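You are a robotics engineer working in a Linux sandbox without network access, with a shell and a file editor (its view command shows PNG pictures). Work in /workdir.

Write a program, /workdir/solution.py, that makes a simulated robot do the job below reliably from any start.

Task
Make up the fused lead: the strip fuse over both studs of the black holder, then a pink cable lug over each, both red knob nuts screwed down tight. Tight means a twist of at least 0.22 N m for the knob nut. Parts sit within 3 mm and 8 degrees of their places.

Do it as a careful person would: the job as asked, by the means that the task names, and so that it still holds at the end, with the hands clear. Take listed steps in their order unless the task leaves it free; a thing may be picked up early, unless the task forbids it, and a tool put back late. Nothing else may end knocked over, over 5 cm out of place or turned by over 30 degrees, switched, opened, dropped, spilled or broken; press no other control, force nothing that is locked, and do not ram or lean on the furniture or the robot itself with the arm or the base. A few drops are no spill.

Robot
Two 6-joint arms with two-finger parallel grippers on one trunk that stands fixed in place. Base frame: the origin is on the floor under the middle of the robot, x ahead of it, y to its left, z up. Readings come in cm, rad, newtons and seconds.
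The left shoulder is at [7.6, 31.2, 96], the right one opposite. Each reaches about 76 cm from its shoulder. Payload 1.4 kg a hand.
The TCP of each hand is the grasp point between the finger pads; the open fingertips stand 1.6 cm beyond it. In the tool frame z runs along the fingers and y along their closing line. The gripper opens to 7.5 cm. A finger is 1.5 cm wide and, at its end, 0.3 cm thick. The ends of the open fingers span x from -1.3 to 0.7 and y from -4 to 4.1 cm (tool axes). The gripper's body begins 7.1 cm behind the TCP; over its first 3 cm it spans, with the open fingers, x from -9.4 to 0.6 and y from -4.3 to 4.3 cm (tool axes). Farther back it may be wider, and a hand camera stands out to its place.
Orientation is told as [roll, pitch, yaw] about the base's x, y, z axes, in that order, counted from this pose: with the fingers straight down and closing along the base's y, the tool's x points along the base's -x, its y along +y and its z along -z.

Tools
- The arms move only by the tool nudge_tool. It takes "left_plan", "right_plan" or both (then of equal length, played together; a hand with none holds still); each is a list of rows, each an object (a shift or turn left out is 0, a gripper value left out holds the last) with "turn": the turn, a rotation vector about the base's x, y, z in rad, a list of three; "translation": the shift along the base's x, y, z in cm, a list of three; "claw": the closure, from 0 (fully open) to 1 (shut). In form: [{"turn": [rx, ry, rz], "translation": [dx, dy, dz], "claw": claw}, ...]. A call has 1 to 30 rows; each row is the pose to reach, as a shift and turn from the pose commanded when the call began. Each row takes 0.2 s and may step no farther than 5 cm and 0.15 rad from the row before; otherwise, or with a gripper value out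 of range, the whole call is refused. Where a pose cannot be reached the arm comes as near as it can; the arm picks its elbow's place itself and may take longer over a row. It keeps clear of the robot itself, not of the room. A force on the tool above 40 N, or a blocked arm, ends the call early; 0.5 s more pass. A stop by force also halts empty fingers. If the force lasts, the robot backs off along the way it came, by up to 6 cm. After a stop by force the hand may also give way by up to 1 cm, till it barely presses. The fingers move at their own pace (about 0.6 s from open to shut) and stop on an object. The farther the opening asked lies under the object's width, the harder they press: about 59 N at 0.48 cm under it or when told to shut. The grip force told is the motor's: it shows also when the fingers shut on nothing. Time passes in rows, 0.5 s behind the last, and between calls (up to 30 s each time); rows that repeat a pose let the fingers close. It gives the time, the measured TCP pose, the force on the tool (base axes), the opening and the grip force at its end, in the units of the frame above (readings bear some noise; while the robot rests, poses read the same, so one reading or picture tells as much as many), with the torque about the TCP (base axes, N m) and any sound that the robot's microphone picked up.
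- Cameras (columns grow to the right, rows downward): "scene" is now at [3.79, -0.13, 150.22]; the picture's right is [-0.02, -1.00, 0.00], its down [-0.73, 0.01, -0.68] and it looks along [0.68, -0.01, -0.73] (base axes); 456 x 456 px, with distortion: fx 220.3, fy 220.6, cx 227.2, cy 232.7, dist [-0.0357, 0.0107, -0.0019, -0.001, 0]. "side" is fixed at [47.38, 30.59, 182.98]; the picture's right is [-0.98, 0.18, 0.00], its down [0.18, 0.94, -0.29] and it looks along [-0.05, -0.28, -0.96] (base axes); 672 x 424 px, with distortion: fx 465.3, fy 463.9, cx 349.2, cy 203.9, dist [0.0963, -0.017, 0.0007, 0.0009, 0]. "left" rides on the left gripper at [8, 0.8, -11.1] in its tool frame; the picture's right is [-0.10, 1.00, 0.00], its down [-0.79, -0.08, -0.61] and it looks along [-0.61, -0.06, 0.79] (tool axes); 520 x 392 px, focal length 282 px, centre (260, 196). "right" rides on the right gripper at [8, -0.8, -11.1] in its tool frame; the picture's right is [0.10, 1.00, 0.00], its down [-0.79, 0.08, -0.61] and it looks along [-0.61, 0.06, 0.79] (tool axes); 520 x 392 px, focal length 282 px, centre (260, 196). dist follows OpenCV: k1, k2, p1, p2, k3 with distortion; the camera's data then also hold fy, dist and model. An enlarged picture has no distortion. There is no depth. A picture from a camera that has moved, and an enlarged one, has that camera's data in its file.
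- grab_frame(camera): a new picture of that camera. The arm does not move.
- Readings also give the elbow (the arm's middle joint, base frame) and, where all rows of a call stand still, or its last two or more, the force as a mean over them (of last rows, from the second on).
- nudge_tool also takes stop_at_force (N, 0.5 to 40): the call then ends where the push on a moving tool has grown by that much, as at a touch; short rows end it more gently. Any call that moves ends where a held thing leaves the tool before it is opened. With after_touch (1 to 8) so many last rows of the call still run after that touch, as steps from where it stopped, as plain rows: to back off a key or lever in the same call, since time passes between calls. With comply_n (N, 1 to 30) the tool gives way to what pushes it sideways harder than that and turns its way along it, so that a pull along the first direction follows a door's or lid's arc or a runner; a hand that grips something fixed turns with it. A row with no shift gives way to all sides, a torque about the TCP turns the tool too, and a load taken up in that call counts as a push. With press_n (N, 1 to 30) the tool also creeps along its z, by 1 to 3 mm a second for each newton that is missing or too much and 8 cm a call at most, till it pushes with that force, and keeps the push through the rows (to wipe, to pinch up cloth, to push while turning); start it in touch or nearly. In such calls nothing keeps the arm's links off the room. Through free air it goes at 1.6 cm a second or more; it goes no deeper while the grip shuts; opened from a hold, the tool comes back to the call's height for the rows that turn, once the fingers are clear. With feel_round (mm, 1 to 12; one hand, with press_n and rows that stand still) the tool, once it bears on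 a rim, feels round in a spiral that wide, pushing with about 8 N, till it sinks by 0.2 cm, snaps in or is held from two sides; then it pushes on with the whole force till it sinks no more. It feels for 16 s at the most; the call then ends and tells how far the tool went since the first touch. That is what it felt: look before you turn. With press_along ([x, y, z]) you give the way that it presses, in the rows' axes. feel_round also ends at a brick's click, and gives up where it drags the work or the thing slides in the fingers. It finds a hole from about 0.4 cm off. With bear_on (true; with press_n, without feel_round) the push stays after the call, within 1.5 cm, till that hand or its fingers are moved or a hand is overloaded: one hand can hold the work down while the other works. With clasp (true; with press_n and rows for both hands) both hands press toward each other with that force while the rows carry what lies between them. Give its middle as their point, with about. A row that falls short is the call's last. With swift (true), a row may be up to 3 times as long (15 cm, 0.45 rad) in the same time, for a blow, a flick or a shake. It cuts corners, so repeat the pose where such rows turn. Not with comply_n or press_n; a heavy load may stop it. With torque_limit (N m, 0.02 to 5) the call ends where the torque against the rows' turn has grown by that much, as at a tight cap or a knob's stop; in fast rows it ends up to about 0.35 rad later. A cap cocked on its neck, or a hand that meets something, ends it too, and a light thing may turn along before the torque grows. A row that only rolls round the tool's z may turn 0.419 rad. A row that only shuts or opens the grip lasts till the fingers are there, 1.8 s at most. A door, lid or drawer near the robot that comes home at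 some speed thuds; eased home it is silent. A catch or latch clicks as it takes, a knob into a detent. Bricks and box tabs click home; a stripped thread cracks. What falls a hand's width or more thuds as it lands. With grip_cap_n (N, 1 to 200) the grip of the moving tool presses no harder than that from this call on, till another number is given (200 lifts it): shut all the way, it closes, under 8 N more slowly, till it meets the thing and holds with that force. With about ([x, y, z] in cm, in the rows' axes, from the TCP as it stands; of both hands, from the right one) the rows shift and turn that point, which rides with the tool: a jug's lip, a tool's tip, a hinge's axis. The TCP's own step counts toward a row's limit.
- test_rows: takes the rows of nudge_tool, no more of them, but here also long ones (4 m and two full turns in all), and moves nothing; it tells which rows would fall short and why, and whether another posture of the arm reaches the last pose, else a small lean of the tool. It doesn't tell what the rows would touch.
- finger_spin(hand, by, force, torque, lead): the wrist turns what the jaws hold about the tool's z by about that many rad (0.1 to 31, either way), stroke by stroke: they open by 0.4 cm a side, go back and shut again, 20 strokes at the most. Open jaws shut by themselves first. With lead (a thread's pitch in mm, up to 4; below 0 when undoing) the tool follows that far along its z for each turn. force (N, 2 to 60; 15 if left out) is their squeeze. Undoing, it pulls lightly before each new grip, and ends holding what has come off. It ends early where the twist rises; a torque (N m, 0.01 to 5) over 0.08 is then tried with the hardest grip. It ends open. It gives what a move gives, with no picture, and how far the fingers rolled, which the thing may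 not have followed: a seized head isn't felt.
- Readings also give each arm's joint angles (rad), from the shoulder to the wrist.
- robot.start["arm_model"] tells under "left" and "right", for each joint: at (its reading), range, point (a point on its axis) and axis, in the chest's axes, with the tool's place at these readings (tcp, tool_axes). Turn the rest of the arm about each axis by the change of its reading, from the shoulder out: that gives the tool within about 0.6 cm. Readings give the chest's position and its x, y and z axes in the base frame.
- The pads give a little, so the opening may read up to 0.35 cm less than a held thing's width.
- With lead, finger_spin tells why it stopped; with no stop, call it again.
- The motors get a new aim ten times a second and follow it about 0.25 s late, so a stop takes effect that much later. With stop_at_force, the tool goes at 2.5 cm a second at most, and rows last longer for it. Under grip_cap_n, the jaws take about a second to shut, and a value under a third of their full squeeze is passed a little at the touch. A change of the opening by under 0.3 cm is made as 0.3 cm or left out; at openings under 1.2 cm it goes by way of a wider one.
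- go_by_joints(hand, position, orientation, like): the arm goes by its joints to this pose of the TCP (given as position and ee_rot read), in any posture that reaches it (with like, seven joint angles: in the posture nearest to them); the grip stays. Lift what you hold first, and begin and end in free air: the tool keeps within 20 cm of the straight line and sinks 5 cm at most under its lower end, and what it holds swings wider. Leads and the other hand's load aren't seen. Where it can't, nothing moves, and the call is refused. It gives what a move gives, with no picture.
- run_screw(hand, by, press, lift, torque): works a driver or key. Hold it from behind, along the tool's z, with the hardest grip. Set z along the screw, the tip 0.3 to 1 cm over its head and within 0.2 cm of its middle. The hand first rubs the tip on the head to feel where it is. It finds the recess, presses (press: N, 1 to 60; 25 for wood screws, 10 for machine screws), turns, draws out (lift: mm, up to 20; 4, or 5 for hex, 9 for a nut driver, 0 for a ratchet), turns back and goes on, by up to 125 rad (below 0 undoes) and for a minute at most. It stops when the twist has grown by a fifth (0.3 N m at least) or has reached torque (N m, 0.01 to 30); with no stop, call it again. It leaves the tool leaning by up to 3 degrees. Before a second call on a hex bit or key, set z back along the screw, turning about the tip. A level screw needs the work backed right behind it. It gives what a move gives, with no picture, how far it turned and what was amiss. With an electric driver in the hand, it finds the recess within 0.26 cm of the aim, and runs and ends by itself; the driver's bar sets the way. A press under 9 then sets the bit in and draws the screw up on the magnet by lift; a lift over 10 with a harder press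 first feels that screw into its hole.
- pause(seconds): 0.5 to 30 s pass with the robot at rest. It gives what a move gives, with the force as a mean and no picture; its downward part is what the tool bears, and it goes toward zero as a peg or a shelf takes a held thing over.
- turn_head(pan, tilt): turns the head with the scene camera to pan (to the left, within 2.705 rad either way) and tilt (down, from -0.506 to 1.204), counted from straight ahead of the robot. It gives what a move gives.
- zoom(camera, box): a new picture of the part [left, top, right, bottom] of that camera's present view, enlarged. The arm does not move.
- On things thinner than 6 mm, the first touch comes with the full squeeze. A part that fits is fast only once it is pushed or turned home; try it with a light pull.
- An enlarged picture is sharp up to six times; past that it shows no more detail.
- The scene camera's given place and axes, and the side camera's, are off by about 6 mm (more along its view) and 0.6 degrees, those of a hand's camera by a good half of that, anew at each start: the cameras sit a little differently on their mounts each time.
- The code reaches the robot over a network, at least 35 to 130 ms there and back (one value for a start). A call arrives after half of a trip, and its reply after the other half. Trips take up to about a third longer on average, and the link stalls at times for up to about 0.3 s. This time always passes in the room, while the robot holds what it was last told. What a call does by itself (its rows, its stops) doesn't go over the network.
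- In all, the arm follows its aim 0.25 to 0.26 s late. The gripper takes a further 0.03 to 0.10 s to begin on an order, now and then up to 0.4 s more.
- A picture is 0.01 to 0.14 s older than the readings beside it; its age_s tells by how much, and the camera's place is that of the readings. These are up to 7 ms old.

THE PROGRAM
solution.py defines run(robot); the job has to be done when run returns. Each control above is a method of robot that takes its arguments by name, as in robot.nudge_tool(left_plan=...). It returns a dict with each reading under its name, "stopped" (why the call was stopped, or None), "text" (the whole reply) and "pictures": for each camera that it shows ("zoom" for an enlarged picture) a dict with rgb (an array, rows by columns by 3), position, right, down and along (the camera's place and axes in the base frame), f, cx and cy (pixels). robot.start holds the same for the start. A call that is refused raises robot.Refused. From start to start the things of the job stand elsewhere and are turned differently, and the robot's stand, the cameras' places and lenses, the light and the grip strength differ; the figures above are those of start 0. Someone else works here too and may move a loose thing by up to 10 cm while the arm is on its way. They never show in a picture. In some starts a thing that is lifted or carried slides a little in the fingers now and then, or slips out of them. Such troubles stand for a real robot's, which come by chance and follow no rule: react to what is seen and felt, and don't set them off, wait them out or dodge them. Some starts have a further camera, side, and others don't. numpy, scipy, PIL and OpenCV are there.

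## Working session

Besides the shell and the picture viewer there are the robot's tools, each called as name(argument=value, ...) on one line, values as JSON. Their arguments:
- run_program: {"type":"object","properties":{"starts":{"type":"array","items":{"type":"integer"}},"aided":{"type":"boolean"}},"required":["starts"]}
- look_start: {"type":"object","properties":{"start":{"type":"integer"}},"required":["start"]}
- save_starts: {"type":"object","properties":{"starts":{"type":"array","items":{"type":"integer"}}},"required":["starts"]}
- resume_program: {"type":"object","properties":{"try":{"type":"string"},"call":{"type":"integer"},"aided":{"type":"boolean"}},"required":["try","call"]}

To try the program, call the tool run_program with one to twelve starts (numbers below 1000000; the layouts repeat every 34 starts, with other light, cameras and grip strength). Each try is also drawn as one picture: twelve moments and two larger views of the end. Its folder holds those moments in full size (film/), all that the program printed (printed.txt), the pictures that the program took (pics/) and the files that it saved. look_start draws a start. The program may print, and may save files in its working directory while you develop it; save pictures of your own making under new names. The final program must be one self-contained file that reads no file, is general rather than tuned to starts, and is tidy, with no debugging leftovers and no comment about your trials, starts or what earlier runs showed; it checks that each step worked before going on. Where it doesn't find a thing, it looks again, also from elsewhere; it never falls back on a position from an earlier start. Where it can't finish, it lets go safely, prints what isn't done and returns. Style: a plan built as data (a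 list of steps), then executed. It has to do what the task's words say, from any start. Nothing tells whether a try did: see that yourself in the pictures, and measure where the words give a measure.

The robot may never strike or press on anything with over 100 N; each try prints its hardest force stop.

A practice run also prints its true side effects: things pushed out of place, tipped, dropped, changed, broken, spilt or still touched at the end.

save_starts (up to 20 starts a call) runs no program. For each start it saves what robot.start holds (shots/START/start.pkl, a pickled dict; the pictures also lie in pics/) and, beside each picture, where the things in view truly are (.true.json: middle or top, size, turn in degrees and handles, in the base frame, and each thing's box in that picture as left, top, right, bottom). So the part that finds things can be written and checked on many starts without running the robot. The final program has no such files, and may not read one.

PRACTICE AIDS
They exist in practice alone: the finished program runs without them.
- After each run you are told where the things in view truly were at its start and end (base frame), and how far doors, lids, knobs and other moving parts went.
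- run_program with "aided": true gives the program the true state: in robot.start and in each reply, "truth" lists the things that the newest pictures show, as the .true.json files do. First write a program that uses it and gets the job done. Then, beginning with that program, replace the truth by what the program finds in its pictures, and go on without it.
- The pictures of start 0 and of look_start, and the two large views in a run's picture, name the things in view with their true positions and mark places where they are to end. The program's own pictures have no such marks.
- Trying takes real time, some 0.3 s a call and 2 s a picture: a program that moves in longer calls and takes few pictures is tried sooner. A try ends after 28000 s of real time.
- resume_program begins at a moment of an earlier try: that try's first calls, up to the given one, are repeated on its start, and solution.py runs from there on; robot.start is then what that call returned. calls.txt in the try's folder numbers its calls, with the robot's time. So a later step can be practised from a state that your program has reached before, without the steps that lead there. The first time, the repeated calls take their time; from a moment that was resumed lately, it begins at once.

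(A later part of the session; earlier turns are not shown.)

```bash
cd /workdir && sed -n 1,560p solution.py
```

```text
"""Makes up the fused lead: strip fuse, two cable lugs, two knob nuts.

Lengths are in cm, angles in rad; poses are 4 x 4 matrices in the base frame.
"""
import itertools
import math
from collections import Counter
from contextlib import contextmanager, suppress
from dataclasses import dataclass, field

import cv2
import numpy as np
from scipy.spatial import ConvexHull
from scipy.spatial.transform import Rotation

# ---------------------------------------------------------------- geometry

X, Y, Z = np.eye(3)
DEG = math.pi / 180


def unit(v):
    v = np.asarray(v, float)
    return v / np.maximum(np.linalg.norm(v, axis=-1, keepdims=True), 1e-12)


def norm(v):
    return float(np.linalg.norm(v))


def wrap(angle, period=2 * math.pi):
    return (angle + period / 2) % period - period / 2


def angle_between(a, b):
    return math.acos(max(-1.0, min(1.0, float(unit(a) @ unit(b)))))


def rot(vector):
    """Rotation matrix of a rotation vector."""
    return cv2.Rodrigues(np.asarray(vector, float))[0]


def rotvec(R):
    return Rotation.from_matrix(R[:3, :3]).as_rotvec()


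def pose(R=None, t=(0, 0, 0)):
    T = np.eye(4)
    if R is not None:
        T[:3, :3] = R
    T[:3, 3] = t
    return T


def shift(t):
    return pose(None, t)


def turn(vector, about=(0, 0, 0)):
    """The motion that turns by a rotation vector about a point."""
    R = rot(vector)
    return pose(R, np.asarray(about) - R @ about)


def inv(T):
    return pose(T[:3, :3].T, -T[:3, :3].T @ T[:3, 3])


def apply(T, points):
    return np.asarray(points, float) @ T[:3, :3].T + T[:3, 3]


def blend(A, B, share):
    """The pose so far along the straight way from A to B."""
    w = rotvec(B[:3, :3] @ A[:3, :3].T)
    return pose(rot(w * share) @ A[:3, :3], A[:3, 3] + (B[:3, 3] - A[:3, 3]) * share)


def gap_between(A, B):
    """Distance and angle between two poses."""
    return norm(A[:3, 3] - B[:3, 3]), norm(rotvec(A[:3, :3] @ B[:3, :3].T))


def along_sight(eye, point, level):
    """Where the line of sight to a point crosses a level."""
    return eye + (point - eye) * (level - eye[..., 2:]) / (point - eye)[..., 2:]


def heading(v):
    return math.atan2(v[1], v[0])


def tilt_of(T):
    return angle_between(T[:3, 2], Z)


# ---------------------------------------------------------------- shapes

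ANY, RED, PINK, WARM, DARK, LIGHT = range(6)    # what tells a surface from its background


class Block:
    """A convex solid that hides what is behind it, with holes along its z."""

    INSET = 0.03

    def __init__(self, points, cue, holes):
        self.points = np.asarray(points, float).reshape(-1, 3)
        planes = ConvexHull(self.points).equations
        self.planes = planes[np.unique(planes.round(4), axis=0, return_index=True)[1]]
        self.cue, self.holes = cue, holes

    def hides(self, points, eye):
        normals, offsets = self.planes[:, :3], self.planes[:, 3] + self.INSET
        rays = eye - points
        height, rate = points @ normals.T + offsets, rays @ normals.T
        t = -height / np.where(np.abs(rate) < 1e-9, 1e-9, rate)
        enter = np.where(rate < 0, t, 0).max(1).clip(0)
        leave = np.where(rate >= 0, t, 1).min(1).clip(None, 1)
        hidden = enter < leave
        for x, y, radius in self.holes:
            through = [np.hypot(*(points[:, :2] + rays[:, :2] * s[:, None] - (x, y)).T) < radius + self.INSET
                       for s in (enter, leave)]
            hidden &= ~(through[0] & through[1])
        return hidden


class Shape:
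    """The edges of a thing, as samples with the normals of the two faces that meet there."""

    def __init__(self):
        self.samples = np.zeros((0, 15))
        self.blocks = []

    def edges(self, rings, cue=ANY, hole=False, creases=True, step=0.2, skip=()):
        """Adds the surface that joins the rings; skip names rings whose edges do not show."""
        rings = np.asarray(rings, float)
        ahead = np.roll(rings, -1, 1)
        side = unit(np.cross(ahead[1:] - rings[:-1], rings[1:] - ahead[:-1]))
        if np.sum(side[0] * (rings[0] - rings[0].mean(0))) * (-1 if hole else 1) < 0:
            side = -side
        cap = np.broadcast_to(unit(np.cross(rings[0], ahead[0]).sum(0)), rings[:1].shape)
        cap = cap * np.sign(cap[0, 0] @ (rings[-1].mean(0) - rings[0].mean(0)))
        faces = np.concatenate([-cap, side, cap])
        shown = [i for i in range(len(rings)) if i not in skip]
        lines = np.concatenate([
            np.concatenate([rings, ahead, faces[:-1], faces[1:]], -1)[shown].reshape(-1, 12),
            np.concatenate([rings[:-1], rings[1:], np.roll(side, 1, 1), side], -1).reshape(-1, 12)])
        rows = []
        for a, b, n1, n2 in lines.reshape(-1, 4, 3):
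            count = max(1, round(norm(b - a) / step))
            crease = creases and n1 @ n2 < 0.6
            rows += [[*(a + (b - a) * (i + 0.5) / count), *((b - a) / count), *n1, *n2, crease, cue, hole]
                     for i in range(count)]
        self.samples = np.concatenate([self.samples, rows])
        return self

    def block(self, points, cue=ANY, holes=()):
        self.blocks.append(Block(points, cue, holes))
        return self

    def solid(self, rings, cue=ANY, holes=(), **how):
        return self.edges(rings, cue, **how).block(rings, cue, holes)

    @property
    def corners(self):
        return np.concatenate([block.points for block in self.blocks if block.cue != ANY])

    def hides(self, T, points, eye):
        back = inv(T)
        points, eye = apply(back, points), apply(back, eye)
        hidden = np.zeros(len(points), bool)
        for block in self.blocks:
            hidden |= block.hides(points, eye)
        return hidden


def circle(radius, x=0.0, y=0.0, n=32):
    a = np.arange(n) * 2 * math.pi / n
    return np.c_[x + radius * np.cos(a), y + radius * np.sin(a)]


def rectangle(x0, x1, y0, y1, corner=0.0):
    if not corner:
        return np.array([(x1, y1), (x0, y1), (x0, y0), (x1, y0)], float)
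    middles = rectangle(x0 + corner, x1 - corner, y0 + corner, y1 - corner)
    return np.array([m + corner * np.array([math.cos(a), math.sin(a)]) for k, m in enumerate(middles)
                     for a in (k + np.linspace(0, 1, 5)) * math.pi / 2])


def at_height(outline, z):
    return np.c_[outline, np.full(len(outline), z)]


def prism(outline, z0, z1):
    return np.array([at_height(outline, z0), at_height(outline, z1)])


def lathe(profile, x=0.0, y=0.0, n=32):
    return np.array([at_height(circle(r, x, y, n), z) for r, z in profile])


# ---------------------------------------------------------------- the things of the job

STUD_Y, STUD_RADIUS, STUD_TOP, PAD_TOP = 3.05, 0.386, 3.87, 2.25
FRAME = (3.41, 8.54, 0.77)           # half widths and height of the wooden frame round the holder
HOLE_RADIUS = 0.455
FUSE_TAB, FUSE_BODY = 0.136, (1.16, 1.4, -0.115, 1.18)
LUG_RING, LUG_TAB = 0.977, 0.244
SLEEVE_RADIUS, SLEEVE_SPAN, SLEEVE_Z = 0.645, (1.573, 4.465), 0.625
CABLE_RADIUS, CABLE_LENGTH = 0.46, 16.5
KNOB_RADIUS, KNOB_LOBE, KNOB_SPAN, BUSH_RADIUS = 1.31, 0.066, (1.16, 2.4), 0.787


def holder_shape():
    """Origin on the pallet between the studs, y along the holder."""
    shape = Shape()
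    shape.solid(prism(rectangle(-FRAME[0], FRAME[0], -FRAME[1], FRAME[1]), 0, FRAME[2]), WARM, step=0.4)
    shape.edges(prism(rectangle(-2.22, 2.22, -7.3, 7.3), 0, FRAME[2]), hole=True, step=0.4, skip=(0,))
    body = [at_height(rectangle(d - 2.25, 2.25 - d, d - 7.3, 7.3 - d), z)
            for d, z in ((0, 0), (0, 1.4), (0.225, 1.925), (0.75, 2.15))]
    shape.solid(body, DARK, creases=False, step=0.4)
    stud = [(STUD_RADIUS, PAD_TOP), (STUD_RADIUS, STUD_TOP - 0.14), (STUD_RADIUS - 0.14, STUD_TOP)]
    for side in (-1, 1):
        shape.solid(lathe([(1.094, 2.15), (1.094, PAD_TOP)], 0, side * STUD_Y), WARM, creases=False)
        shape.solid(lathe(stud, 0, side * STUD_Y, 24), WARM, creases=False, skip=(0,))
        shape.solid(prism(rectangle(-1.3, 1.3, *sorted([side * 4.73, side * 7.25])), 2.15, 2.44),
                    DARK, creases=False, step=0.4, skip=(0,))
    return shape


def with_fuse(shape, level):
    """Adds a fuse along y, with the middle of the strip's underside at a level over the origin."""
    holes, span = [(0, side * STUD_Y, HOLE_RADIUS) for side in (-1, 1)], (level, level + FUSE_TAB)
    shape.solid(prism(rectangle(-1.1, 1.1, -4.24, 4.24, 0.53), *span), WARM, holes, creases=False)
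    for x, y, radius in holes:
        shape.edges(prism(circle(radius, x, y, 24), *span), WARM, hole=True, creases=False)
    wide, long, low, high = FUSE_BODY
    body = [at_height(rectangle(d - wide, wide - d, d - long, long - d), level + z)
            for d, z in ((0, low), (0, high - 0.1), (0.1, high))]
    return shape.solid(body, LIGHT, creases=False)


def along_lug(profile, n=32):
    return lathe(profile, n=n)[..., [2, 0, 1]] + SLEEVE_Z * Z


def lug_shape():
    """Origin in the middle of the ring's underside, x toward the cable."""
    shape, (start, end), neck = Shape(), SLEEVE_SPAN, 0.635
    opening = math.asin(neck / LUG_RING)
    arc = np.linspace(opening, 2 * math.pi - opening, 28)
    outline = np.r_[LUG_RING * np.c_[np.cos(arc), np.sin(arc)], [(start + 0.1, -neck), (start + 0.1, neck)]]
    shape.edges(prism(outline, 0, LUG_TAB), WARM, creases=False)
    shape.edges(prism(circle(HOLE_RADIUS, n=24), 0, LUG_TAB), WARM, hole=True, creases=False)
    shape.block(prism(circle(LUG_RING), 0, LUG_TAB), WARM, [(0, 0, HOLE_RADIUS)])
    shape.block(prism(rectangle(0.6, start + 0.1, -neck, neck), 0, LUG_TAB), WARM)
    sleeve = [(0.49, start), (SLEEVE_RADIUS, start + 0.35), (SLEEVE_RADIUS, end - 0.35), (0.49, end)]
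    shape.solid(along_lug(sleeve), PINK, creases=False)
    return shape.block(along_lug([(CABLE_RADIUS, end), (CABLE_RADIUS, end + 3)], 12))


def nut_shape():
    """Origin in the middle of the bush's underside, x toward a lobe of the knob."""
    shape, (low, high) = Shape(), KNOB_SPAN
    outline = circle(1, n=60) * (KNOB_RADIUS + KNOB_LOBE * np.cos(np.arange(60) * math.pi / 5))[:, None]
    shape.edges(prism(outline, low, high), RED).block(prism(outline[::5] * 0.99, low, high), RED)
    shape.solid(lathe([(BUSH_RADIUS - 0.06, 0), (BUSH_RADIUS, 0.06), (BUSH_RADIUS, low)]),
                WARM, creases=False, skip=(2,))
    shape.edges(prism(circle(0.425, n=24), 0, low), hole=True, skip=(1,))
    return shape.edges(prism(circle(0.625, n=24), high - 0.3, high), hole=True, skip=(0,))


FINGER_FRONT, FINGER_TIP = 0.56, 1.64
FINGER_SECTIONS = (    # z, back edge, inner face, outer face
    (FINGER_TIP, -0.5, 0, 0.277), (0.4, -1.69, 0, 0.5), (-1.09, -2.99, 0.08, 0.766),
    (-3.0, -5.09, 0.276, 1.566), (-4.9, -9.0, 0.6, 2.4))


def finger_rings(side, gap):
    return [at_height(rectangle(back, FINGER_FRONT, *sorted(side * (gap / 2 + np.array(faces)))), z)
            for z, back, *faces in FINGER_SECTIONS]


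def fingers_shape(gap):
    """Both fingers in the tool frame; only their ends give edges."""
    shape = Shape()
    for side in (-1, 1):
        rings = finger_rings(side, gap)
        shape.edges(rings[:4], DARK, creases=False, step=0.25, skip=(1, 2, 3))
        for pair in zip(rings, rings[1:]):
            shape.block(pair)
    return shape.block(prism(rectangle(-9.4, FINGER_FRONT, -5.5, 5.5), -10, -7.1))


STRAIGHT_CABLE = (SLEEVE_SPAN[1] + np.arange(CABLE_LENGTH))[:, None] * X + SLEEVE_Z * Z
HOLDER, FUSE, LUG, NUT = holder_shape(), with_fuse(Shape(), 0), lug_shape(), nut_shape()
FUSED_HOLDER = with_fuse(holder_shape(), PAD_TOP)


# ---------------------------------------------------------------- fitting shapes to pictures

def band(value, low, high, soft):
    return np.clip(np.minimum(value - low, high - value) / soft + 0.5, 0, 1)


def tints(rgb):
    """For each cue, how surely each pixel has that colour."""
    hue, vivid, bright = cv2.split(cv2.cvtColor(rgb, cv2.COLOR_RGB2HSV))
    hue, bright = wrap(hue, 360), bright / float(np.clip(np.percentile(bright, 80), 0.05, 0.66))
    lit, light = band(bright, 0.18, 99, 0.1), band(vivid, -1, 0.3, 0.06) * band(bright, 1.22, 99, 0.3)
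    red = np.maximum(band(hue, -20, 11, 4) * band(vivid, 0.42, 2, 0.1), band(hue, -15, 5, 4) * band(vivid, 0.21, 2, 0.08))
    return {RED: red * lit,
            PINK: band(hue, -85, -22, 6) * band(vivid, 0.27, 2, 0.08) * lit,
            WARM: np.maximum(band(hue, 13, 60, 4) * band(vivid, 0.27, 2, 0.08) * lit, 0.7 * light),
            DARK: band(bright, -1, 0.55, 0.5) * band(vivid, -1, 0.5, 0.1),
            LIGHT: light * band(vivid, -1, 0.2, 0.06)}


class View:
    """A picture without distortion, and the pose of its camera."""

    def __init__(self, picture, camera):
        self.camera = camera
        self.f, self.middle = picture["f"], np.array([picture["cx"], picture["cy"]]) - 0.5
        self.rgb = np.asarray(picture["rgb"], np.uint8)
        self.size = np.array(self.rgb.shape[1::-1])
        smooth = cv2.GaussianBlur(self.rgb.astype(np.float32) / 255, (0, 0), 0.8)
        self.lab, self.tints = cv2.cvtColor(smooth, cv2.COLOR_RGB2Lab), tints(smooth)
        self.cover = []    # (shape, pose) of what may hide other things

    @property
    def eye(self):
        return self.camera[:3, 3]

    def project(self, points):
        local = (np.asarray(points, float) - self.eye) @ self.camera[:3, :3]
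        return self.middle + self.f * local[..., :2] / np.maximum(local[..., 2:], 0.1)

    def ray(self, pixels):
        flat = (np.asarray(pixels, float) - self.middle) / self.f
        return unit(np.concatenate([flat, np.ones_like(flat[..., :1])], -1) @ self.camera[:3, :3].T)

    def on_level(self, pixels, z):
        ray = self.ray(pixels)
        return self.eye + ray * ((z - self.eye[2]) / np.minimum(ray[..., 2:], -0.02))

    def scale(self, point):
        """Pixels for each cm at a point."""
        return self.f / max(1.0, (point - self.eye) @ self.camera[:3, 2])

    def inside(self, pixels, border=3):
        return np.all((pixels > border) & (pixels < self.size - border), -1)

    def paint(self, shape, T, canvas, place=lambda pixels: pixels):
        """Fills the outline of each block with 1 + its cue, the nearest last."""
        solids = [(apply(T, block.points), block.cue) for block in shape.blocks]
        for points, cue in sorted(solids, key=lambda solid: -norm(solid[0].mean(0) - self.eye)):
            outline = np.clip(place(self.project(points)) * 16, -1e6, 1e6).astype(np.int32)
            cv2.fillConvexPoly(canvas, cv2.convexHull(outline), 1 + cue, shift=4)
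        return canvas


def sample(image, pixels):
    return cv2.remap(image, pixels.astype(np.float32), None, cv2.INTER_LINEAR, borderMode=cv2.BORDER_REPLICATE)


# The change of L, a and b on going from the background into a surface.
CUES = np.array([(0, 0, 0), (0, 0.9, 0.4), (0, 0.9, -0.4), (0, 0.2, 1.0), (-0.7, 0, 0), (0.7, 0, 0)])


def contour(shape, T, view):
    """The samples that show: indices, points, pixels, outward normals, lengths in pixels, cues."""
    s = shape.samples
    sight = apply(inv(T), view.eye) - s[:, :3]
    first, second = np.sum(sight * s[:, 6:9], 1) > 0, np.sum(sight * s[:, 9:12], 1) > 0
    rim = first != second
    index = np.flatnonzero(rim | (first & second & (s[:, 12] > 0)))
    points = apply(T, s[index, :3])
    shown = view.inside(view.project(points))
    for other, where in [(shape, T)] + view.cover:
        shown[shown] = ~other.hides(where, points[shown], view.eye)
    index, points = index[shown], points[shown]
    s, pixels = s[index], view.project(points)
    along = view.project(points + s[:, 3:6] @ T[:3, :3].T) - pixels
    normals = unit(along) @ np.array([[0, 1], [-1, 0]])
    out = view.project(points + 0.01 * (s[:, 6:9] + s[:, 9:12]) @ T[:3, :3].T) - pixels
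    normals *= np.where(np.sum(out * normals, 1) < 0, -1, 1)[:, None]
    cues = np.where(rim[index], s[:, 13], ANY).astype(int)
    return index, points, pixels, normals, np.linalg.norm(along, axis=1), cues


def find_edges(view, pixels, normals, cues, spread):
    """For each sample the offset of the likeliest edge along its normal, and the trust in it."""
    step = max(0.5, spread / 4)
    offsets = np.arange(-12, 13) * step
    lab = sample(view.lab, pixels[:, None] + offsets[None, :, None] * normals[:, None])
    change = (lab[:, :-2] - lab[:, 2:]) / min(1.0, step) ** 0.7
    any_change = np.linalg.norm(change * (0.6, 1, 1), axis=2)
    cued = np.sum(change * CUES[cues][:, None], 2).clip(0)
    trust_any = np.array([0.7, 0.15, 0.15, 0.6, 0.4, 0.6])[cues][:, None]
    strength = np.maximum(any_change * trust_any, cued)
    mid, before, after = strength[:, 1:-1], strength[:, :-2], strength[:, 2:]
    peak = (mid > before) & (mid >= after)
    where = offsets[2:-2] + step * np.where(peak, 0.5 * (after - before) / (2 * mid - before - after + 1e-6), 0)
    score = peak * mid ** 2 / (mid ** 2 + 16) * (mid / (mid + 15) + 0.5) / 1.2 * np.exp(-0.5 * (where / spread) ** 2)
    best = score.argmax(1)[:, None]
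    return np.take_along_axis(where, best, 1)[:, 0], np.take_along_axis(score, best, 1)[:, 0]


@dataclass
class Fit:
    pose: np.ndarray
    match: float    # the share of the visible outline that lies on edges of the picture
    shown: float    # the length of the visible outline, cm


def fit_shape(shape, start, views, reach=0.4, play=(1, 1, 1, 0.3, 0.3, 0.3), prior=None):
    """Moves a shape till its edges lie on those of the pictures.

    reach is how far off the start may be; play says how far the shape is likely to be
    shifted along and turned about the base's axes from the prior pose.
    """
    T, prior = start.copy(), start if prior is None else prior
    stiffness = 1 / np.square(play)
    spreads = [reach]
    while spreads[-1] * max(v.scale(T[:3, 3]) for v in views) > 1.5:
        spreads.append(spreads[-1] * 0.78)
    for spread in spreads + spreads[-1:] * 3:
        away = np.r_[T[:3, 3] - prior[:3, 3], rotvec(T[:3, :3] @ prior[:3, :3].T)]
        H, g, matched, shown = np.diag(stiffness), -stiffness * away, 0.0, 1e-6
        for view in views:
            _, points, pixels, normals, lengths, cues = contour(shape, T, view)
            if len(points) < 4:
                continue
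            scale = view.scale(T[:3, 3])
            sigma = max(1.5, spread * scale)
            offsets, trust = find_edges(view, pixels, normals, cues, sigma)
            local = (points - view.eye) @ view.camera[:3, :3]
            push = np.c_[normals, -np.sum(normals * local[:, :2], 1) / local[:, 2]] * view.f / local[:, 2:]
            push = push @ view.camera[:3, :3].T
            J = np.c_[push, np.cross(points - T[:3, 3], push)]
            weight = trust * lengths / (3 * sigma ** 2)
            H, g = H + (J.T * weight) @ J, g + (J.T * weight) @ offsets
            matched, shown = matched + trust @ lengths / scale, shown + lengths.sum() / scale
        step = np.linalg.solve(H, g)
        T = shift(step[:3]) @ turn(step[3:], T[:3, 3]) @ T
    return Fit(T, matched / shown, shown)


# ---------------------------------------------------------------- finding things by their colours

class Patch:
    """The part of a picture round a point, where poses are judged by the colours they would cover."""

    SCALE, SLACK = 10, 10    # pixels for each cm, and how many of them a guess may be off

    def __init__(self, view, point, radius):
        self.view, self.middle = view, view.project(point)
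        self.half, self.step = int(radius * self.SCALE) + self.SLACK, view.scale(point) / self.SCALE
        span = np.arange(-self.half, self.half + 1) * self.step
        pixels = np.stack(np.meshgrid(span, span), -1) + self.middle
        hidden = self.blank()
        for shape, T in view.cover:
            view.paint(shape, T, hidden, self.place)
        self.open = ((hidden == 0) & view.inside(pixels, 0)).astype(np.float32)
        self.tints = {cue: sample(tint, pixels) * self.open for cue, tint in view.tints.items()}

    def blank(self):
        return np.zeros((2 * self.half + 1,) * 2, np.uint8)

    def place(self, pixels):
        return (pixels - self.middle) / self.step + self.half

    def slide(self, kind, T):
        """The pose shifted on its level to where its colours fit best, and their gain there."""
        painted = self.view.paint(kind.shape, T, self.blank(), self.place)
        inner = painted[self.SLACK:-self.SLACK, self.SLACK:-self.SLACK]
        gain = sum(cv2.matchTemplate(2 * self.tints[cue] - self.open, (inner == 1 + cue).astype(np.float32), cv2.TM_CCORR)
                   for cue in (kind.cue, WARM))
        _, best, _, at = cv2.minMaxLoc(gain)
        core = apply(T, kind.core)
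        moved = self.view.on_level(self.view.project(core) + (np.array(at) - self.SLACK) * self.step, core[2])
        return best, shift(moved - core) @ T

    def overlap(self, kind, T):
        """From 0 to 1: how well the colours round a pose are those of the thing and end where it ends."""
        painted = self.view.paint(kind.shape, T, self.blank(), self.place)
        near = cv2.dilate(painted, cv2.getStructuringElement(cv2.MORPH_ELLIPSE, (13, 13))) > 0
        both, either = 0.0, 0.5 * self.SCALE ** 2
        for cue, spill in ((kind.cue, 1.0), (WARM, 0.4)):
            inside = painted == 1 + cue
            both += self.tints[cue][inside].sum()
            either += self.open[inside].sum() + spill * self.tints[cue][near & (painted == 0)].sum()
        return float(both / either)


@dataclass
class Part:
    kind: "Kind"
    pose: np.ndarray
    trust: float
    eye: np.ndarray    # from where it was found
    skew: np.ndarray = field(default_factory=lambda: np.zeros(3))    # how far a hand finds it from there
    visits: int = 0    # how often a hand has come over it

    def __post_init__(self):
        self.cable = apply(self.pose, STRAIGHT_CABLE if self.kind is LUGS else np.zeros((0, 3)))

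    def place(self, T):
        self.pose, self.cable = T, apply(T @ inv(self.pose), self.cable)

    @property
    def core(self):
        return apply(self.pose, self.kind.core)

    @property
    def tools(self):
        return self.kind.tools_for(self.pose)

    @property
    def points(self):
        return np.concatenate([apply(self.pose, self.kind.shape.corners), self.cable])


def spots(kind, view, scale):
    """The pixels at which the colour of a kind of part is thickest."""
    thick = cv2.GaussianBlur(view.tints[kind.cue], (0, 0), 0.5 * scale)
    width = 2 * int(1.6 * scale) + 1
    peaks = (thick == cv2.dilate(thick, np.ones((width, width), np.uint8))) & (thick > kind.thickness)
    return list(cv2.connectedComponentsWithStats(peaks.astype(np.uint8))[3][1:])


def best_fit(kind, patch, starts, play, reach=0.25):
    """The part that fits best from these starts, each of which comes with a bonus."""
    parts = []
    for bonus, T in starts:
        fit = fit_shape(kind.shape, T, [patch.view], reach, play)
        trust = bonus + 0.7 * patch.overlap(kind, fit.pose) + 0.5 * fit.match
        parts.append(Part(kind, fit.pose, trust, patch.view.eye))
    return max(parts, key=lambda part: part.trust)


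def identify(kind, view, pixel, ground, guesses=(), finalists=4):
    """The part that best explains the picture at a pixel, lying on the ground or like one of the guesses."""
    lying = []
    for R in kind.postures:
        rise = (R @ kind.core)[2] - (kind.shape.corners @ R[2]).min()
        lying.append(pose(R, ground.meet(view, pixel, rise) - R @ kind.core))
    patch, starts = Patch(view, apply(lying[0], kind.core), kind.radius + 0.7), []
    for T in guesses:
        core = apply(T, kind.core)
        if norm(view.project(core) - pixel) < 2.5 * view.scale(core):
            starts.append((0.03, patch.slide(kind, shift(view.on_level(pixel, core[2]) - core) @ T)[1]))
    wanted = len(starts) + finalists
    for _, T in sorted((patch.slide(kind, T) for T in lying), key=lambda found: -found[0]):
        if len(starts) < wanted and all(kind.differ(T, other) for _, other in starts):
            starts.append((0.02 * (tilt_of(T) < 0.1), T))
    return best_fit(kind, patch, starts, (0.5, 0.5, 0.25, 0.12, 0.12, 0.2))
```

```bash
cd /workdir && sed -n 560,1100p solution.py
```

```text
    return best_fit(kind, patch, starts, (0.5, 0.5, 0.25, 0.12, 0.12, 0.2))


def find_holder(shape, view, guess, doubt):
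    """Fits the holder to a picture in which it may lie so many cm from the guess."""
    count, scale = round(doubt / 0.6), view.scale(guess[:3, 3])
    starts = []
    for steps in itertools.product(range(-count, count + 1), repeat=2):
        T = shift(view.camera[:3, :2] @ steps * 0.6) @ guess
        _, _, pixels, normals, lengths, cues = contour(shape, T, view)
        if len(pixels) > 10:
            starts.append((find_edges(view, pixels, normals, cues, 0.3 * scale)[1] @ lengths / lengths.sum(), T))
    starts = [T for _, T in sorted(starts, key=lambda start: -start[0])[:4]]
    plays = np.repeat([(1, 0.06), (1, 0.005)], 3, 1) * np.clip(doubt, 0.5, 1)
    fits = [fit_shape(shape, T, [view], min(doubt, 0.5), play, guess) for T in starts for play in plays]
    for fit in fits:    # in a view of a part of it, a turn can pass for a shift
        fit.match -= 0.4 * gap_between(fit.pose, guess)[1]
    return max(fits, key=lambda fit: fit.match, default=Fit(guess, 0.0, 0.0))


class Grid:
    """Square cells over the bench; rows go along x and columns along y."""

    CELL, CORNER, SIZE = 0.25, np.array([0.0, -70.0]), np.array([360, 560])

    @classmethod
    def index(cls, points):
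        cells = np.rint((np.asarray(points)[..., :2] - cls.CORNER) / cls.CELL).astype(int)
        return cells[..., 0].clip(0, cls.SIZE[0] - 1), cells[..., 1].clip(0, cls.SIZE[1] - 1)

    @classmethod
    def centres(cls, z):
        cells = np.moveaxis(np.indices(cls.SIZE), 0, -1) * cls.CELL + cls.CORNER
        return np.concatenate([cells, np.full((*cls.SIZE, 1), z)], -1)


def from_above(views, cue, z):
    """One colour of the pictures, laid on the grid at a height."""
    total, count = 0.0, 1e-6
    for view in views:
        pixels = view.project(Grid.centres(z))
        total, count = total + sample(view.tints[cue], pixels) * view.inside(pixels), count + view.inside(pixels)
    return (total / count).astype(np.float32)


def holder_guesses(views):
    """Poses at which a wooden frame lies round a black body, the likeliest first."""
    warm, dark = from_above(views, WARM, PALLET_TOP + FRAME[2]), from_above(views, DARK, PALLET_TOP + 2)
    cells = np.moveaxis(np.mgrid[-44:45, -44:45], 0, -1) * Grid.CELL
    found = []
    for yaw in np.arange(-90, 90, 5) * DEG:
        x, y = np.moveaxis(np.abs(cells @ rot(yaw * Z)[:2, :2]), -1, 0)
        body, frame, rim = ((x < 2.2) & (y < 7.3), (x < FRAME[0]) & (y < FRAME[1]), (x < 4.6) & (y < 9.8))
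        share = lambda area: (area / area.sum()).astype(np.float32)
        gain = (cv2.filter2D(warm, -1, share(frame & ~body) - share(rim & ~frame))
                + cv2.filter2D(dark, -1, share(body) - share(rim & ~frame)))
        _, best, _, (column, row) = cv2.minMaxLoc(gain)
        found.append((best, pose(rot(yaw * Z), (*(Grid.CORNER + Grid.CELL * np.array([row, column])), PALLET_TOP))))
    return [T for _, T in sorted(found, key=lambda guess: -guess[0])[:2]]


def trace_cable(lug, dark, ground):
    """Follows the dark line that leaves a lug's sleeve; a point for each cm, draped over the ground."""
    ridge = cv2.GaussianBlur(dark, (0, 0), 1.2) - 0.8 * cv2.GaussianBlur(dark, (0, 0), 5)
    start, bends = apply(lug, (SLEEVE_SPAN[1], 0, SLEEVE_Z)), np.array([0, 0.06, -0.06, 0.2, -0.2, 0.45, -0.45])
    paths, ways, gains = start[None, None, :2], np.array([heading(lug[:3, 0])]), np.zeros(1)
    for _ in range(int(CABLE_LENGTH)):
        ways = (ways[:, None] + bends).ravel()
        paths = np.repeat(paths, len(bends), 0)
        ends = paths[:, -1] + np.c_[np.cos(ways), np.sin(ways)]
        gains = (gains[:, None] - 0.15 * np.abs(bends) - 1.2 * bends ** 2).ravel() + ridge[Grid.index(ends)]
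        kept = np.argsort(-gains)[:300]
        paths, ways, gains = np.concatenate([paths, ends[:, None]], 1)[kept], ways[kept], gains[kept]
    under = np.r_[start[2], ground.height(paths[0, 1:]) + CABLE_RADIUS]
    steps = np.arange(len(under))
    return np.c_[paths[0], (under - 0.3 * np.abs(steps[:, None] - steps)).max(1)]


# ---------------------------------------------------------------- heights of the workplace

BENCH_TOP, PALLET_TOP = 78.0, 79.4
PALLET = (-18.0, 7.0, -30.0, 30.0)       # the sides of the pallet, in the holder's frame
FUSE_REST = (0.9, 3.1, -21.3, -16.7)
WORK_AREA = (-30.0, 20.0, -50.0, 50.0)
BENCH_TOOLS = 14.5                       # from how far behind the holder other things lie about
PLATE_EDGE, PLATE_SPAN = 15.1, (80.0, 85.3)    # of the plate that the arms stand on
PLATE_MARGIN = 1.6                       # how near to it the robot lets its fingers come
ROBOT_PLATE = Shape().block(prism(rectangle(-20, PLATE_EDGE + 1, -45, 45), *PLATE_SPAN))


class Ground:
    """The height of the highest thing over each cell of the grid."""

    def __init__(self, z=None):
        self.z = np.full(Grid.SIZE, BENCH_TOP, np.float32) if z is None else z.copy()

    def add(self, points):
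        cells = np.stack(Grid.index(points)[::-1], -1).astype(np.int32)
        inside = cv2.fillConvexPoly(np.zeros(Grid.SIZE, np.uint8), cv2.convexHull(cells), 1) > 0
        self.z[inside] = np.maximum(self.z[inside], points[:, 2].max())

    def add_shape(self, shape, T):
        for block in shape.blocks:
            self.add(apply(T, block.points))

    def with_parts(self, parts):
        ground = Ground(self.z)
        section = at_height(circle(CABLE_RADIUS + 0.2, n=8), CABLE_RADIUS)
        for part in parts:
            ground.add_shape(part.kind.shape, part.pose)
            for a, b in zip(part.cable, part.cable[1:]):
                ground.add(np.r_[a + section, b + section])
        return ground

    def widened(self, margin):
        """The ground with every high thing wider by a margin; below zero, narrower."""
        width, change = 2 * round(abs(margin) / Grid.CELL) + 1, cv2.dilate if margin > 0 else cv2.erode
        return Ground(change(self.z, cv2.getStructuringElement(cv2.MORPH_ELLIPSE, (width, width))))

    def height(self, points):
        return self.z[Grid.index(points)]

    def meet(self, view, pixel, rise):
        """The point at a pixel that lies so far above its support."""
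        for level in PALLET_TOP + np.array([2.15, FRAME[2], 0]):
            point = view.on_level(pixel, level + rise)
            if self.height(point) > level - 0.05:
                return point
        return view.on_level(pixel, BENCH_TOP + rise)


def fixture(holder):
    """The pallet and what is fixed on it."""
    ground = Ground()
    ground.add(apply(holder, at_height(rectangle(*PALLET), 0)))
    ground.add(apply(holder, at_height(rectangle(*FUSE_REST), FRAME[2])))
    ground.add_shape(HOLDER, holder)
    return ground


def off_plate(points):
    """How far points are from the robot's plate."""
    x, _, z = np.moveaxis(points, -1, 0)
    return np.hypot((x - PLATE_EDGE).clip(0), z - z.clip(*PLATE_SPAN))


def within(points, holder, sides):
    x, y, _ = np.moveaxis(apply(inv(holder), points), -1, 0)
    return (sides[0] < x) & (x < sides[1]) & (sides[2] < y) & (y < sides[3])


# ---------------------------------------------------------------- the kinds of part, and how each is gripped

def turns(axis, degrees):
    return [rot(a * DEG * axis) for a in degrees]


def products(outer, inner):
    return [A @ B for A in outer for B in inner]


def grips(point, closing, approach, pitches, depth, shrink=0.0):
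    """Tool poses, pitched about the closing line, whose fingertips reach so deep past a point."""
    found = []
    for R, pitch in zip(turns(closing, pitches), pitches):
        way = R @ approach
        past = depth - shrink * abs(math.sin(pitch * DEG))
        found.append(pose(np.c_[np.cross(closing, way), closing, way], point + (past - FINGER_TIP) * way))
    return found


@dataclass(eq=False)
class Kind:
    name: str
    sides: tuple        # its seats: 1 is the left stud, -1 the right one, 0 both
    shape: Shape
    cue: int
    thickness: float    # how much of its colour makes a spot worth a closer look
    core: np.ndarray    # the middle of the coloured body
    radius: float       # how far the part reaches from there
    order: int          # its symmetry about z
    postures: list      # how it may lie
    falls: list         # how it may be let go, and how it then comes to lie
    widths: tuple       # the least and the most that the jaws read on it
    grips: list         # tool poses in its frame, each with the cost of fitting the part from it
    firm: float = 0.0   # jaws that read less have caught it above its widest

    def __post_init__(self):
        self.spins = np.array([pose(R) for R in turns(Z, np.arange(self.order) * 360 / self.order)])
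        self.tools = np.array([tool for tools, _ in self.grips for tool in tools])
        self.fit_costs = np.array([cost for tools, cost in self.grips for _ in tools])
        self.body = next(block.points for block in self.shape.blocks if block.cue == self.cue)
        self.opening = self.widths[1] + 1.0

    def tools_for(self, poses):
        """The tool poses that grip a part at one pose or many, by spin and grip."""
        return np.array(poses)[..., None, None, :, :] @ (self.spins[:, None] @ self.tools)

    def differ(self, A, B):
        """Whether two poses are more than small variants of each other."""
        spin = abs(wrap(heading((A[:3, :3].T @ B[:3, :3])[:, 0]), 2 * math.pi / self.order))
        return angle_between(A[:3, 2], B[:3, 2]) > 0.4 or spin > 0.25


def falls(axis, pairs):
    return [turns(axis, pair) for pair in pairs]


NEVER = math.inf
PITCHES = range(-40, 31, 10)
FUSE_CORE, LUG_CORE, NUT_CORE, BUSH_CORE = np.array([(0, 0, 0.6), (3.02, 0, SLEEVE_Z), (0, 0, 1.78), (0, 0, 0.35)])

FUSES = Kind(
    "fuse", (0,), FUSE, LIGHT, 0.55, FUSE_CORE, 4.4, 2,
    postures=products(turns(Z, range(0, 360, 12)), turns(Y, (0, 90, 180))),
    falls=falls(Y, [(0, 0), (40, 0), (90, 90), (130, 90)]), widths=(1.0, 3.0),
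    grips=[(grips(FUSE_CORE, Y, -Z, PITCHES, 0.25, 0.5), 0.0), (grips(FUSE_CORE, X, -Z, PITCHES, 0.4, 0.4), 0.6),
           (grips(FUSE_CORE, X, Z, PITCHES, 0.3, 0.4), NEVER)]
    + [(grips(FUSE_CORE - 0.07 * Z, side * Z, X, PITCHES, 0.4, 0.4), NEVER) for side in (1, -1)])

LUGS = Kind(
    "lug", (1, -1), LUG, PINK, 0.3, LUG_CORE, 4.2, 1,
    postures=products(turns(Z, range(0, 360, 12)), turns(X, (0, 35, -35, 70, -70, 110, -110, 140, -140, 180))),
    falls=falls(X, [(0, 0)] + [(s * a, s * 114 * (a > 60)) for a in (20, 38, 46, 80, 114) for s in (1, -1)]),
    widths=(0.95, 1.45), firm=1.1,
    grips=[(grips(LUG_CORE, side * R[:, 1], -R[:, 2], PITCHES, 0.42, 0.3), cost)
           for R in turns(X, range(0, 360, 12)) for side, cost in ((1, 0.0), (-1, 8.0))])

NUTS = Kind(
    "nut", (1, -1), NUT, RED, 0.3, NUT_CORE, 2.0, 6,
    postures=products(turns(Z, (0, 20, 40)), turns(X, (0, 180)))
    + products(turns(Z, range(0, 360, 15)), turns(X, (63, 90))),
    falls=falls(X, [(0, 0), (12, 0), (90, 90), (102, 90)]), widths=(1.4, 3.0),
    grips=[(grips(NUT_CORE, R[:, 1], -Z, [pitch], 0.45), cost if abs(pitch) < 40 else NEVER)
           for R, cost in zip(turns(Z, (0, 30)), (0.0, 0.5)) for pitch in range(-180, 180, 9)]
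    + [(grips(BUSH_CORE, R[:, 1], -Z, range(90, 127, 9), 0.4), NEVER) for R in turns(Z, (0, 30))])


# ---------------------------------------------------------------- the arms

DOWN = np.diag([-1.0, 1.0, -1.0])        # the tool's axes at roll = pitch = yaw = 0
BASES = {"left": np.array([6.0, 30.0, 96.0]), "right": np.array([6.0, -30.0, 96.0])}
SHOULDER, UPPER_ARM, FOREARM, WRIST = 2.0, 26.4, math.hypot(24.5, 6.0), 7.4
ELBOW_BEND, LEAST_BEND = math.atan2(6.0, 24.5), 0.15
TCP_FROM_WRIST = np.array([4.4, 0.0, 16.63])
JOINT_LOW = np.array([-2.58, -1.536, ELBOW_BEND + LEAST_BEND, -1.536, -1.536, -2.059])
JOINT_HIGH = np.array([2.58, 2.059, 3.054, 1.536, 1.536, 2.059])
FRICTION = np.array([0.0065, 0.025, 0.015, 0.015, 0.012, 0.012])    # how far each joint trails its command
ARRIVAL = np.array([-1, 1, 1, -1, 1, -1])    # the ways for joints that have none; those of base and lean cancel
FULL_GAP = 7.5
CARRY_LEVEL = 92.0


def forward(hand, q):
    """The tool pose at these joint angles: base, shoulder, elbow and the wrist's pitch, lean and roll."""
    base, shoulder, elbow, pitch, lean, roll = q
    links = np.array([shoulder, shoulder + elbow - ELBOW_BEND, shoulder + elbow + pitch])
    lengths = np.array([UPPER_ARM, FOREARM, WRIST])
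    wrist = rot(base * Z) @ (SHOULDER + lengths @ np.sin(links), 0, lengths @ np.cos(links))
    R = rot(base * Z) @ rot((links[2] - math.pi) * Y) @ rot(lean * X) @ rot(roll * Z) @ DOWN
    return pose(R, BASES[hand] + wrist + R @ TCP_FROM_WRIST)


def joints(hand, T):
    """The joint angles for one tool pose or many; beyond its reach the arm comes out stretched."""
    R = T[..., :3, :3]
    wrist = T[..., :3, 3] - R @ TCP_FROM_WRIST - BASES[hand]
    base = np.arctan2(wrist[..., 1], wrist[..., 0])
    c, s, M = np.cos(base)[..., None], np.sin(base)[..., None], R @ DOWN
    out, across = c * M[..., 0, :] + s * M[..., 1, :], c * M[..., 1, :] - s * M[..., 0, :]
    slope = np.arctan2(out[..., 2], M[..., 2, 2])
    r = np.hypot(wrist[..., 0], wrist[..., 1]) - SHOULDER + WRIST * np.sin(slope)
    z = wrist[..., 2] + WRIST * np.cos(slope)
    fold = np.clip((r * r + z * z - UPPER_ARM ** 2 - FOREARM ** 2) / (2 * UPPER_ARM * FOREARM), -1, math.cos(LEAST_BEND))
    bend = np.arccos(fold)
    shoulder = np.arctan2(r, z) - np.arctan2(FOREARM * np.sin(bend), UPPER_ARM + FOREARM * fold)
    elbow = bend + ELBOW_BEND
    return np.stack([base, shoulder, elbow, slope + math.pi - shoulder - elbow,
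                     np.arcsin(np.clip(-across[..., 2], -1, 1)), np.arctan2(across[..., 0], across[..., 1])], -1)


def room(q):
    """How far the joints are from their nearest limit; a cm of reach that is left counts as a tenth of a radian."""
    reach = (UPPER_ARM + FOREARM) * (1 - np.cos((q[..., 2] - ELBOW_BEND) / 2))
    return np.minimum(np.minimum(q - JOINT_LOW, JOINT_HIGH - q).min(-1), (reach - 0.4) / 10)


def limited(q):
    return np.clip(q, JOINT_LOW + 0.01, JOINT_HIGH - 0.01)


def alike(tools, T, distance):
    """Which of the poses lie near another and are turned much as it is."""
    return ((np.linalg.norm(tools[..., :3, 3] - T[:3, 3], axis=-1) < distance)
            & (np.sum(tools[..., :3, :3] * T[:3, :3], (-1, -2)) > 2.9))


def way_in(tool):
    """The way down that keeps what lies between the jaws between them."""
    closing = tool[..., :3, 1]
    return unit(closing[..., 2:] * closing - Z)


def backed_off(tool, distance):
    backed = tool.copy()
    backed[..., :3, 3] -= distance * way_in(tool)
    return backed


def claw_for(gap):
    return float(np.clip(1 - gap / FULL_GAP, 0, 1))


def camera_pose(picture):
    u, _, vt = np.linalg.svd(np.c_[picture["right"], picture["down"], picture["along"]])
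    return pose(u @ vt, picture["position"])


class Trouble(Exception):
    """A step did not go as it should."""


class Link:
    """The robot, and the latest readings of its arms."""

    def __init__(self, robot):
        self.robot, self.latest = robot, robot.start

    def call(self, control, **arguments):
        try:
            reply = getattr(self.robot, control)(**arguments)
        except self.robot.Refused as refusal:
            raise Trouble(f"{control} was refused: {refusal}") from refusal
        if "left_position" in reply:
            self.latest = reply
        return reply


class Arm:
    """One arm. Goals are true poses; readings and commands differ from them by slant and offset."""

    def __init__(self, link, hand):
        self.link, self.hand = link, hand
        self.slant, self.offset = np.zeros(3), np.zeros(3)
        self.aim = self.reading
        self.picture = link.robot.start["pictures"][hand]
        self.mount = inv(self.reading) @ camera_pose(self.picture)
        self.lag = np.zeros(6)
        self.failures = []    # tool poses at which something went wrong
        self.side = 1 if hand == "left" else -1
        self.parked = pose(rot(1.25 * self.side * Z) @ DOWN, (15, 57 * self.side, 102))

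    def sensor(self, name):
        return np.array(self.link.latest[f"{self.hand}_{name}"], float)

    @property
    def reading(self):
        return pose(Rotation.from_euler("xyz", self.sensor("ee_rot")).as_matrix() @ DOWN, self.sensor("position"))

    @property
    def gap(self):
        return float(self.sensor("finger_gap"))

    @property
    def tool(self):
        return self.as_true(self.reading)

    @property
    def aimed(self):
        return self.as_true(self.aim)

    @property
    def holds(self):
        return self.gap > 0.4 and self.sensor("gripper_force") > 5

    def misgivings(self, tools):
        """A cost for poses that are like one that failed."""
        return sum(1.5 * alike(tools, T, 2.5) for T in self.failures)

    @contextmanager
    def attempt(self, tool):
        """Remembers a pose if what is done there fails."""
        try:
            yield
        except Trouble:
            self.failures.append(tool)
            raise

    def is_over(self, tools):
        return alike(tools, self.tool, 7)

    def as_true(self, read):
        return pose(rot(self.slant) @ read[:3, :3], read[:3, 3] + self.offset)

    def as_read(self, goal):
        read = goal.copy()
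        read[..., :3, :3] = rot(-self.slant) @ goal[..., :3, :3]
        read[..., :3, 3] -= self.offset
        return read

    def joints_for(self, goal):
        return joints(self.hand, self.as_read(goal))

    def sees(self, tool, point):
        """Whether, from this pose, the hand's camera sees a point past the robot's plate."""
        return along_sight((tool @ self.mount)[:3, 3], point, PLATE_SPAN[1])[0] > PLATE_EDGE + 2 + self.offset[0]

    def correct(self, tool):
        """Takes this for the true pose of the tool at the present reading."""
        self.slant = rotvec(tool[:3, :3] @ self.reading[:3, :3].T)
        self.offset = tool[:3, 3] - self.reading[:3, 3]

    def play(self, path, gap=None, **options):
        """Commands one set of joint angles after the other, a row each, with the fingers kept off the robot's plate."""
        fingers = np.array([finger_rings(side, max(self.gap, gap or 0)) for side in (-1, 1)])
        aims = [forward(self.hand, limited(q)) for q in path]
        aims = [shift(max(0.0, PLATE_MARGIN - off_plate(apply(T, fingers)).min()) * X) @ T for T in aims]
        for first in range(0, len(aims), 30):
            batch = aims[first:first + 30]
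            rows = [{"translation": (T[:3, 3] - self.aim[:3, 3]).tolist(),
                     "turn": rotvec(T[:3, :3] @ self.aim[:3, :3].T).tolist(),
                     **({} if gap is None else {"claw": claw_for(gap)})} for T in batch]
            reply = self.link.call("nudge_tool", **{f"{self.hand}_plan": rows}, **options)
            self.aim = batch[-1]
            short = [key for key in reply if "out of reach" in key]
            if reply["stopped"] or short:
                self.aim = self.reading
                raise Trouble(f"the {self.hand} arm was stopped: {reply['stopped'] or short[0]}")

    def between(self, first, last, step, angle):
        """Joint angles from first to last, so that the tool steps no farther than step and angle."""
        for count in itertools.count(max(1, int(np.abs(last - first).max() / (2 * angle)))):
            path = np.linspace(first, last, count + 1)
            poses = [forward(self.hand, q) for q in path]
            if np.all(np.array([gap_between(*pair) for pair in zip(poses, poses[1:])]) < (step, angle)):
                return list(path[1:])

    def through(self, stations, step=3.5, angle=0.13, wait=0, rest=1, **options):
        """Passes through sets of joint angles, standing still for some rows before and after."""
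        if options.get("gap") and self.holds and gap_between(self.aim, self.reading)[1] > 0.04:
            self.through([joints(self.hand, pose(self.reading[:3, :3], self.aim[:3, 3]))])    # unwinds before it lets go
        path = [limited(joints(self.hand, self.aim))] * (1 + wait)
        for q in stations:
            path += self.between(path[-1], limited(q), step, angle)
        self.play(path[1:] + path[-1:] * rest, **options)

    def raised(self, T, level):
        """Joint angles for a pose lifted to a level, and drawn in as far as the arm needs."""
        T = shift(max(0.0, level - T[2, 3]) * Z) @ T
        inward = unit((BASES[self.hand] - T[:3, 3]) * (1, 1, 0))
        options = self.joints_for(np.array([shift(d * inward) @ T for d in np.arange(0, 12, 0.5)]))
        return limited(options[np.argmax(options[:, 2] > JOINT_LOW[2] + 0.08)])

    def travel(self, goal, level=CARRY_LEVEL, **options):
        """Goes up to a level, across, and down to a pose."""
        distance, angle = gap_between(self.aimed, goal)
        stations = []
        if distance > 4 or angle > 0.3:
            for q in np.linspace(self.raised(self.aimed, level), self.raised(goal, level), 7):
                stations.append(self.raised(self.as_true(forward(self.hand, q)), level))
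        self.through(stations + [self.raised(goal, 0)], **options)

    def park(self):
        """Stands the hand aside, out of the scene camera's way."""
        if gap_between(self.aim, self.parked)[0] > 1:
            self.travel(self.as_true(self.parked), 96)

    def resync(self):
        """Parks by the joints, which makes the commanded pose known again after a stop."""
        self.link.call("go_by_joints", hand=self.hand, position=self.parked[:3, 3].tolist(),
                       orientation=rotvec(self.parked[:3, :3] @ DOWN).tolist())
        self.aim, self.lag = self.parked, np.zeros(6)

    def slide(self, motion, step=0.5, **options):
        """Applies a motion, given in true coordinates, to the commanded pose along a straight way."""
        start = self.aimed
        end = motion @ start
        count = 1 + int(gap_between(start, end)[0] / 2)
        self.through([self.raised(blend(start, end, (i + 1) / count), 0) for i in range(count)], step, **options)

    def withdraw(self, distance, **options):
        self.slide(shift(-distance * way_in(self.aimed)), 0.9, **options)

    def follow(self, tools, gap=None, **options):
        """Passes through tool poses, making up for the joints' friction; the jaws move before that."""
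        path = self.joints_for(np.array(tools))
        path += FRICTION * np.clip(np.gradient(path, axis=0) / 0.004, -1, 1)
        self.through(list(path), angle=0.145, rest=2, wait=0 if gap is None else 2, gap=gap, **options)

    def orbit(self, tool, centre, first, last, **options):
        """Takes a tool pose round a vertical axis from one angle to another."""
        angles = np.linspace(first, last, 2 + int(abs(last - first) / 0.12))
        self.follow([turn(a * Z, centre) @ tool for a in angles], **options)

    def settle(self, goal, way=-Z, tolerance=0.08, tries=3):
        """Arrives at a pose along a way, every joint from a known side, so that friction repeats."""
        wanted = limited(self.joints_for(goal))
        run_up = self.joints_for(shift(-1.8 * way) @ goal) - self.joints_for(goal)
        sides = np.where(np.abs(run_up) > FRICTION / 3, -np.sign(run_up), ARRIVAL)
        run_up = -sides * np.maximum(np.abs(run_up), 2.5 * FRICTION)
        for _ in range(tries):
            command = wanted + sides * FRICTION + self.lag
            self.through([command + run_up], rest=2)
            self.play(list(np.linspace(command + run_up, command, 7)[1:]) + [command] * 2)
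            self.lag = (self.lag + 0.8 * (wanted - joints(self.hand, self.reading)).clip(-0.03, 0.03)).clip(-0.04, 0.04)
            miss = self.tool[:3, 3] - goal[:3, 3]
            if norm(miss - 0.7 * way * (miss @ way)) < tolerance:
                break

    def reach_for(self, goal):
        """Brings the open fingers to a pose, or eases off what they meet on the way; returns how far they stay short."""
        way, lag = way_in(goal), self.lag
        self.settle(goal, way, 0.12, 2)
        short = float((goal[:3, 3] - self.tool[:3, 3]) @ way)
        if short > 0.3:
            self.lag = lag
            self.settle(shift(-(short + 0.1) * way) @ goal, way, tries=1)
        return short

    def set_gap(self, gap, rows=2, **options):
        self.through([], wait=rows, rest=0, gap=gap, **options)

    def look(self, point=None, radius=None):
        """A picture of the hand's camera, enlarged round a point if one is given."""
        camera = self.tool @ self.mount
        if point is None:
            view = View(self.link.call("grab_frame", camera=self.hand)["pictures"][self.hand], camera)
        else:
            box = box_round(View(self.picture, camera), point, radius)
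            view = View(self.link.call("zoom", camera=self.hand, box=box)["pictures"]["zoom"], camera)
        view.cover += [(fingers_shape(self.gap), self.tool), (ROBOT_PLATE, shift(self.offset))]
        return view


class Head:
    """The scene camera."""

    def __init__(self, link):
        self.link, self.whole = link, None

    def aim(self, tilt):
```

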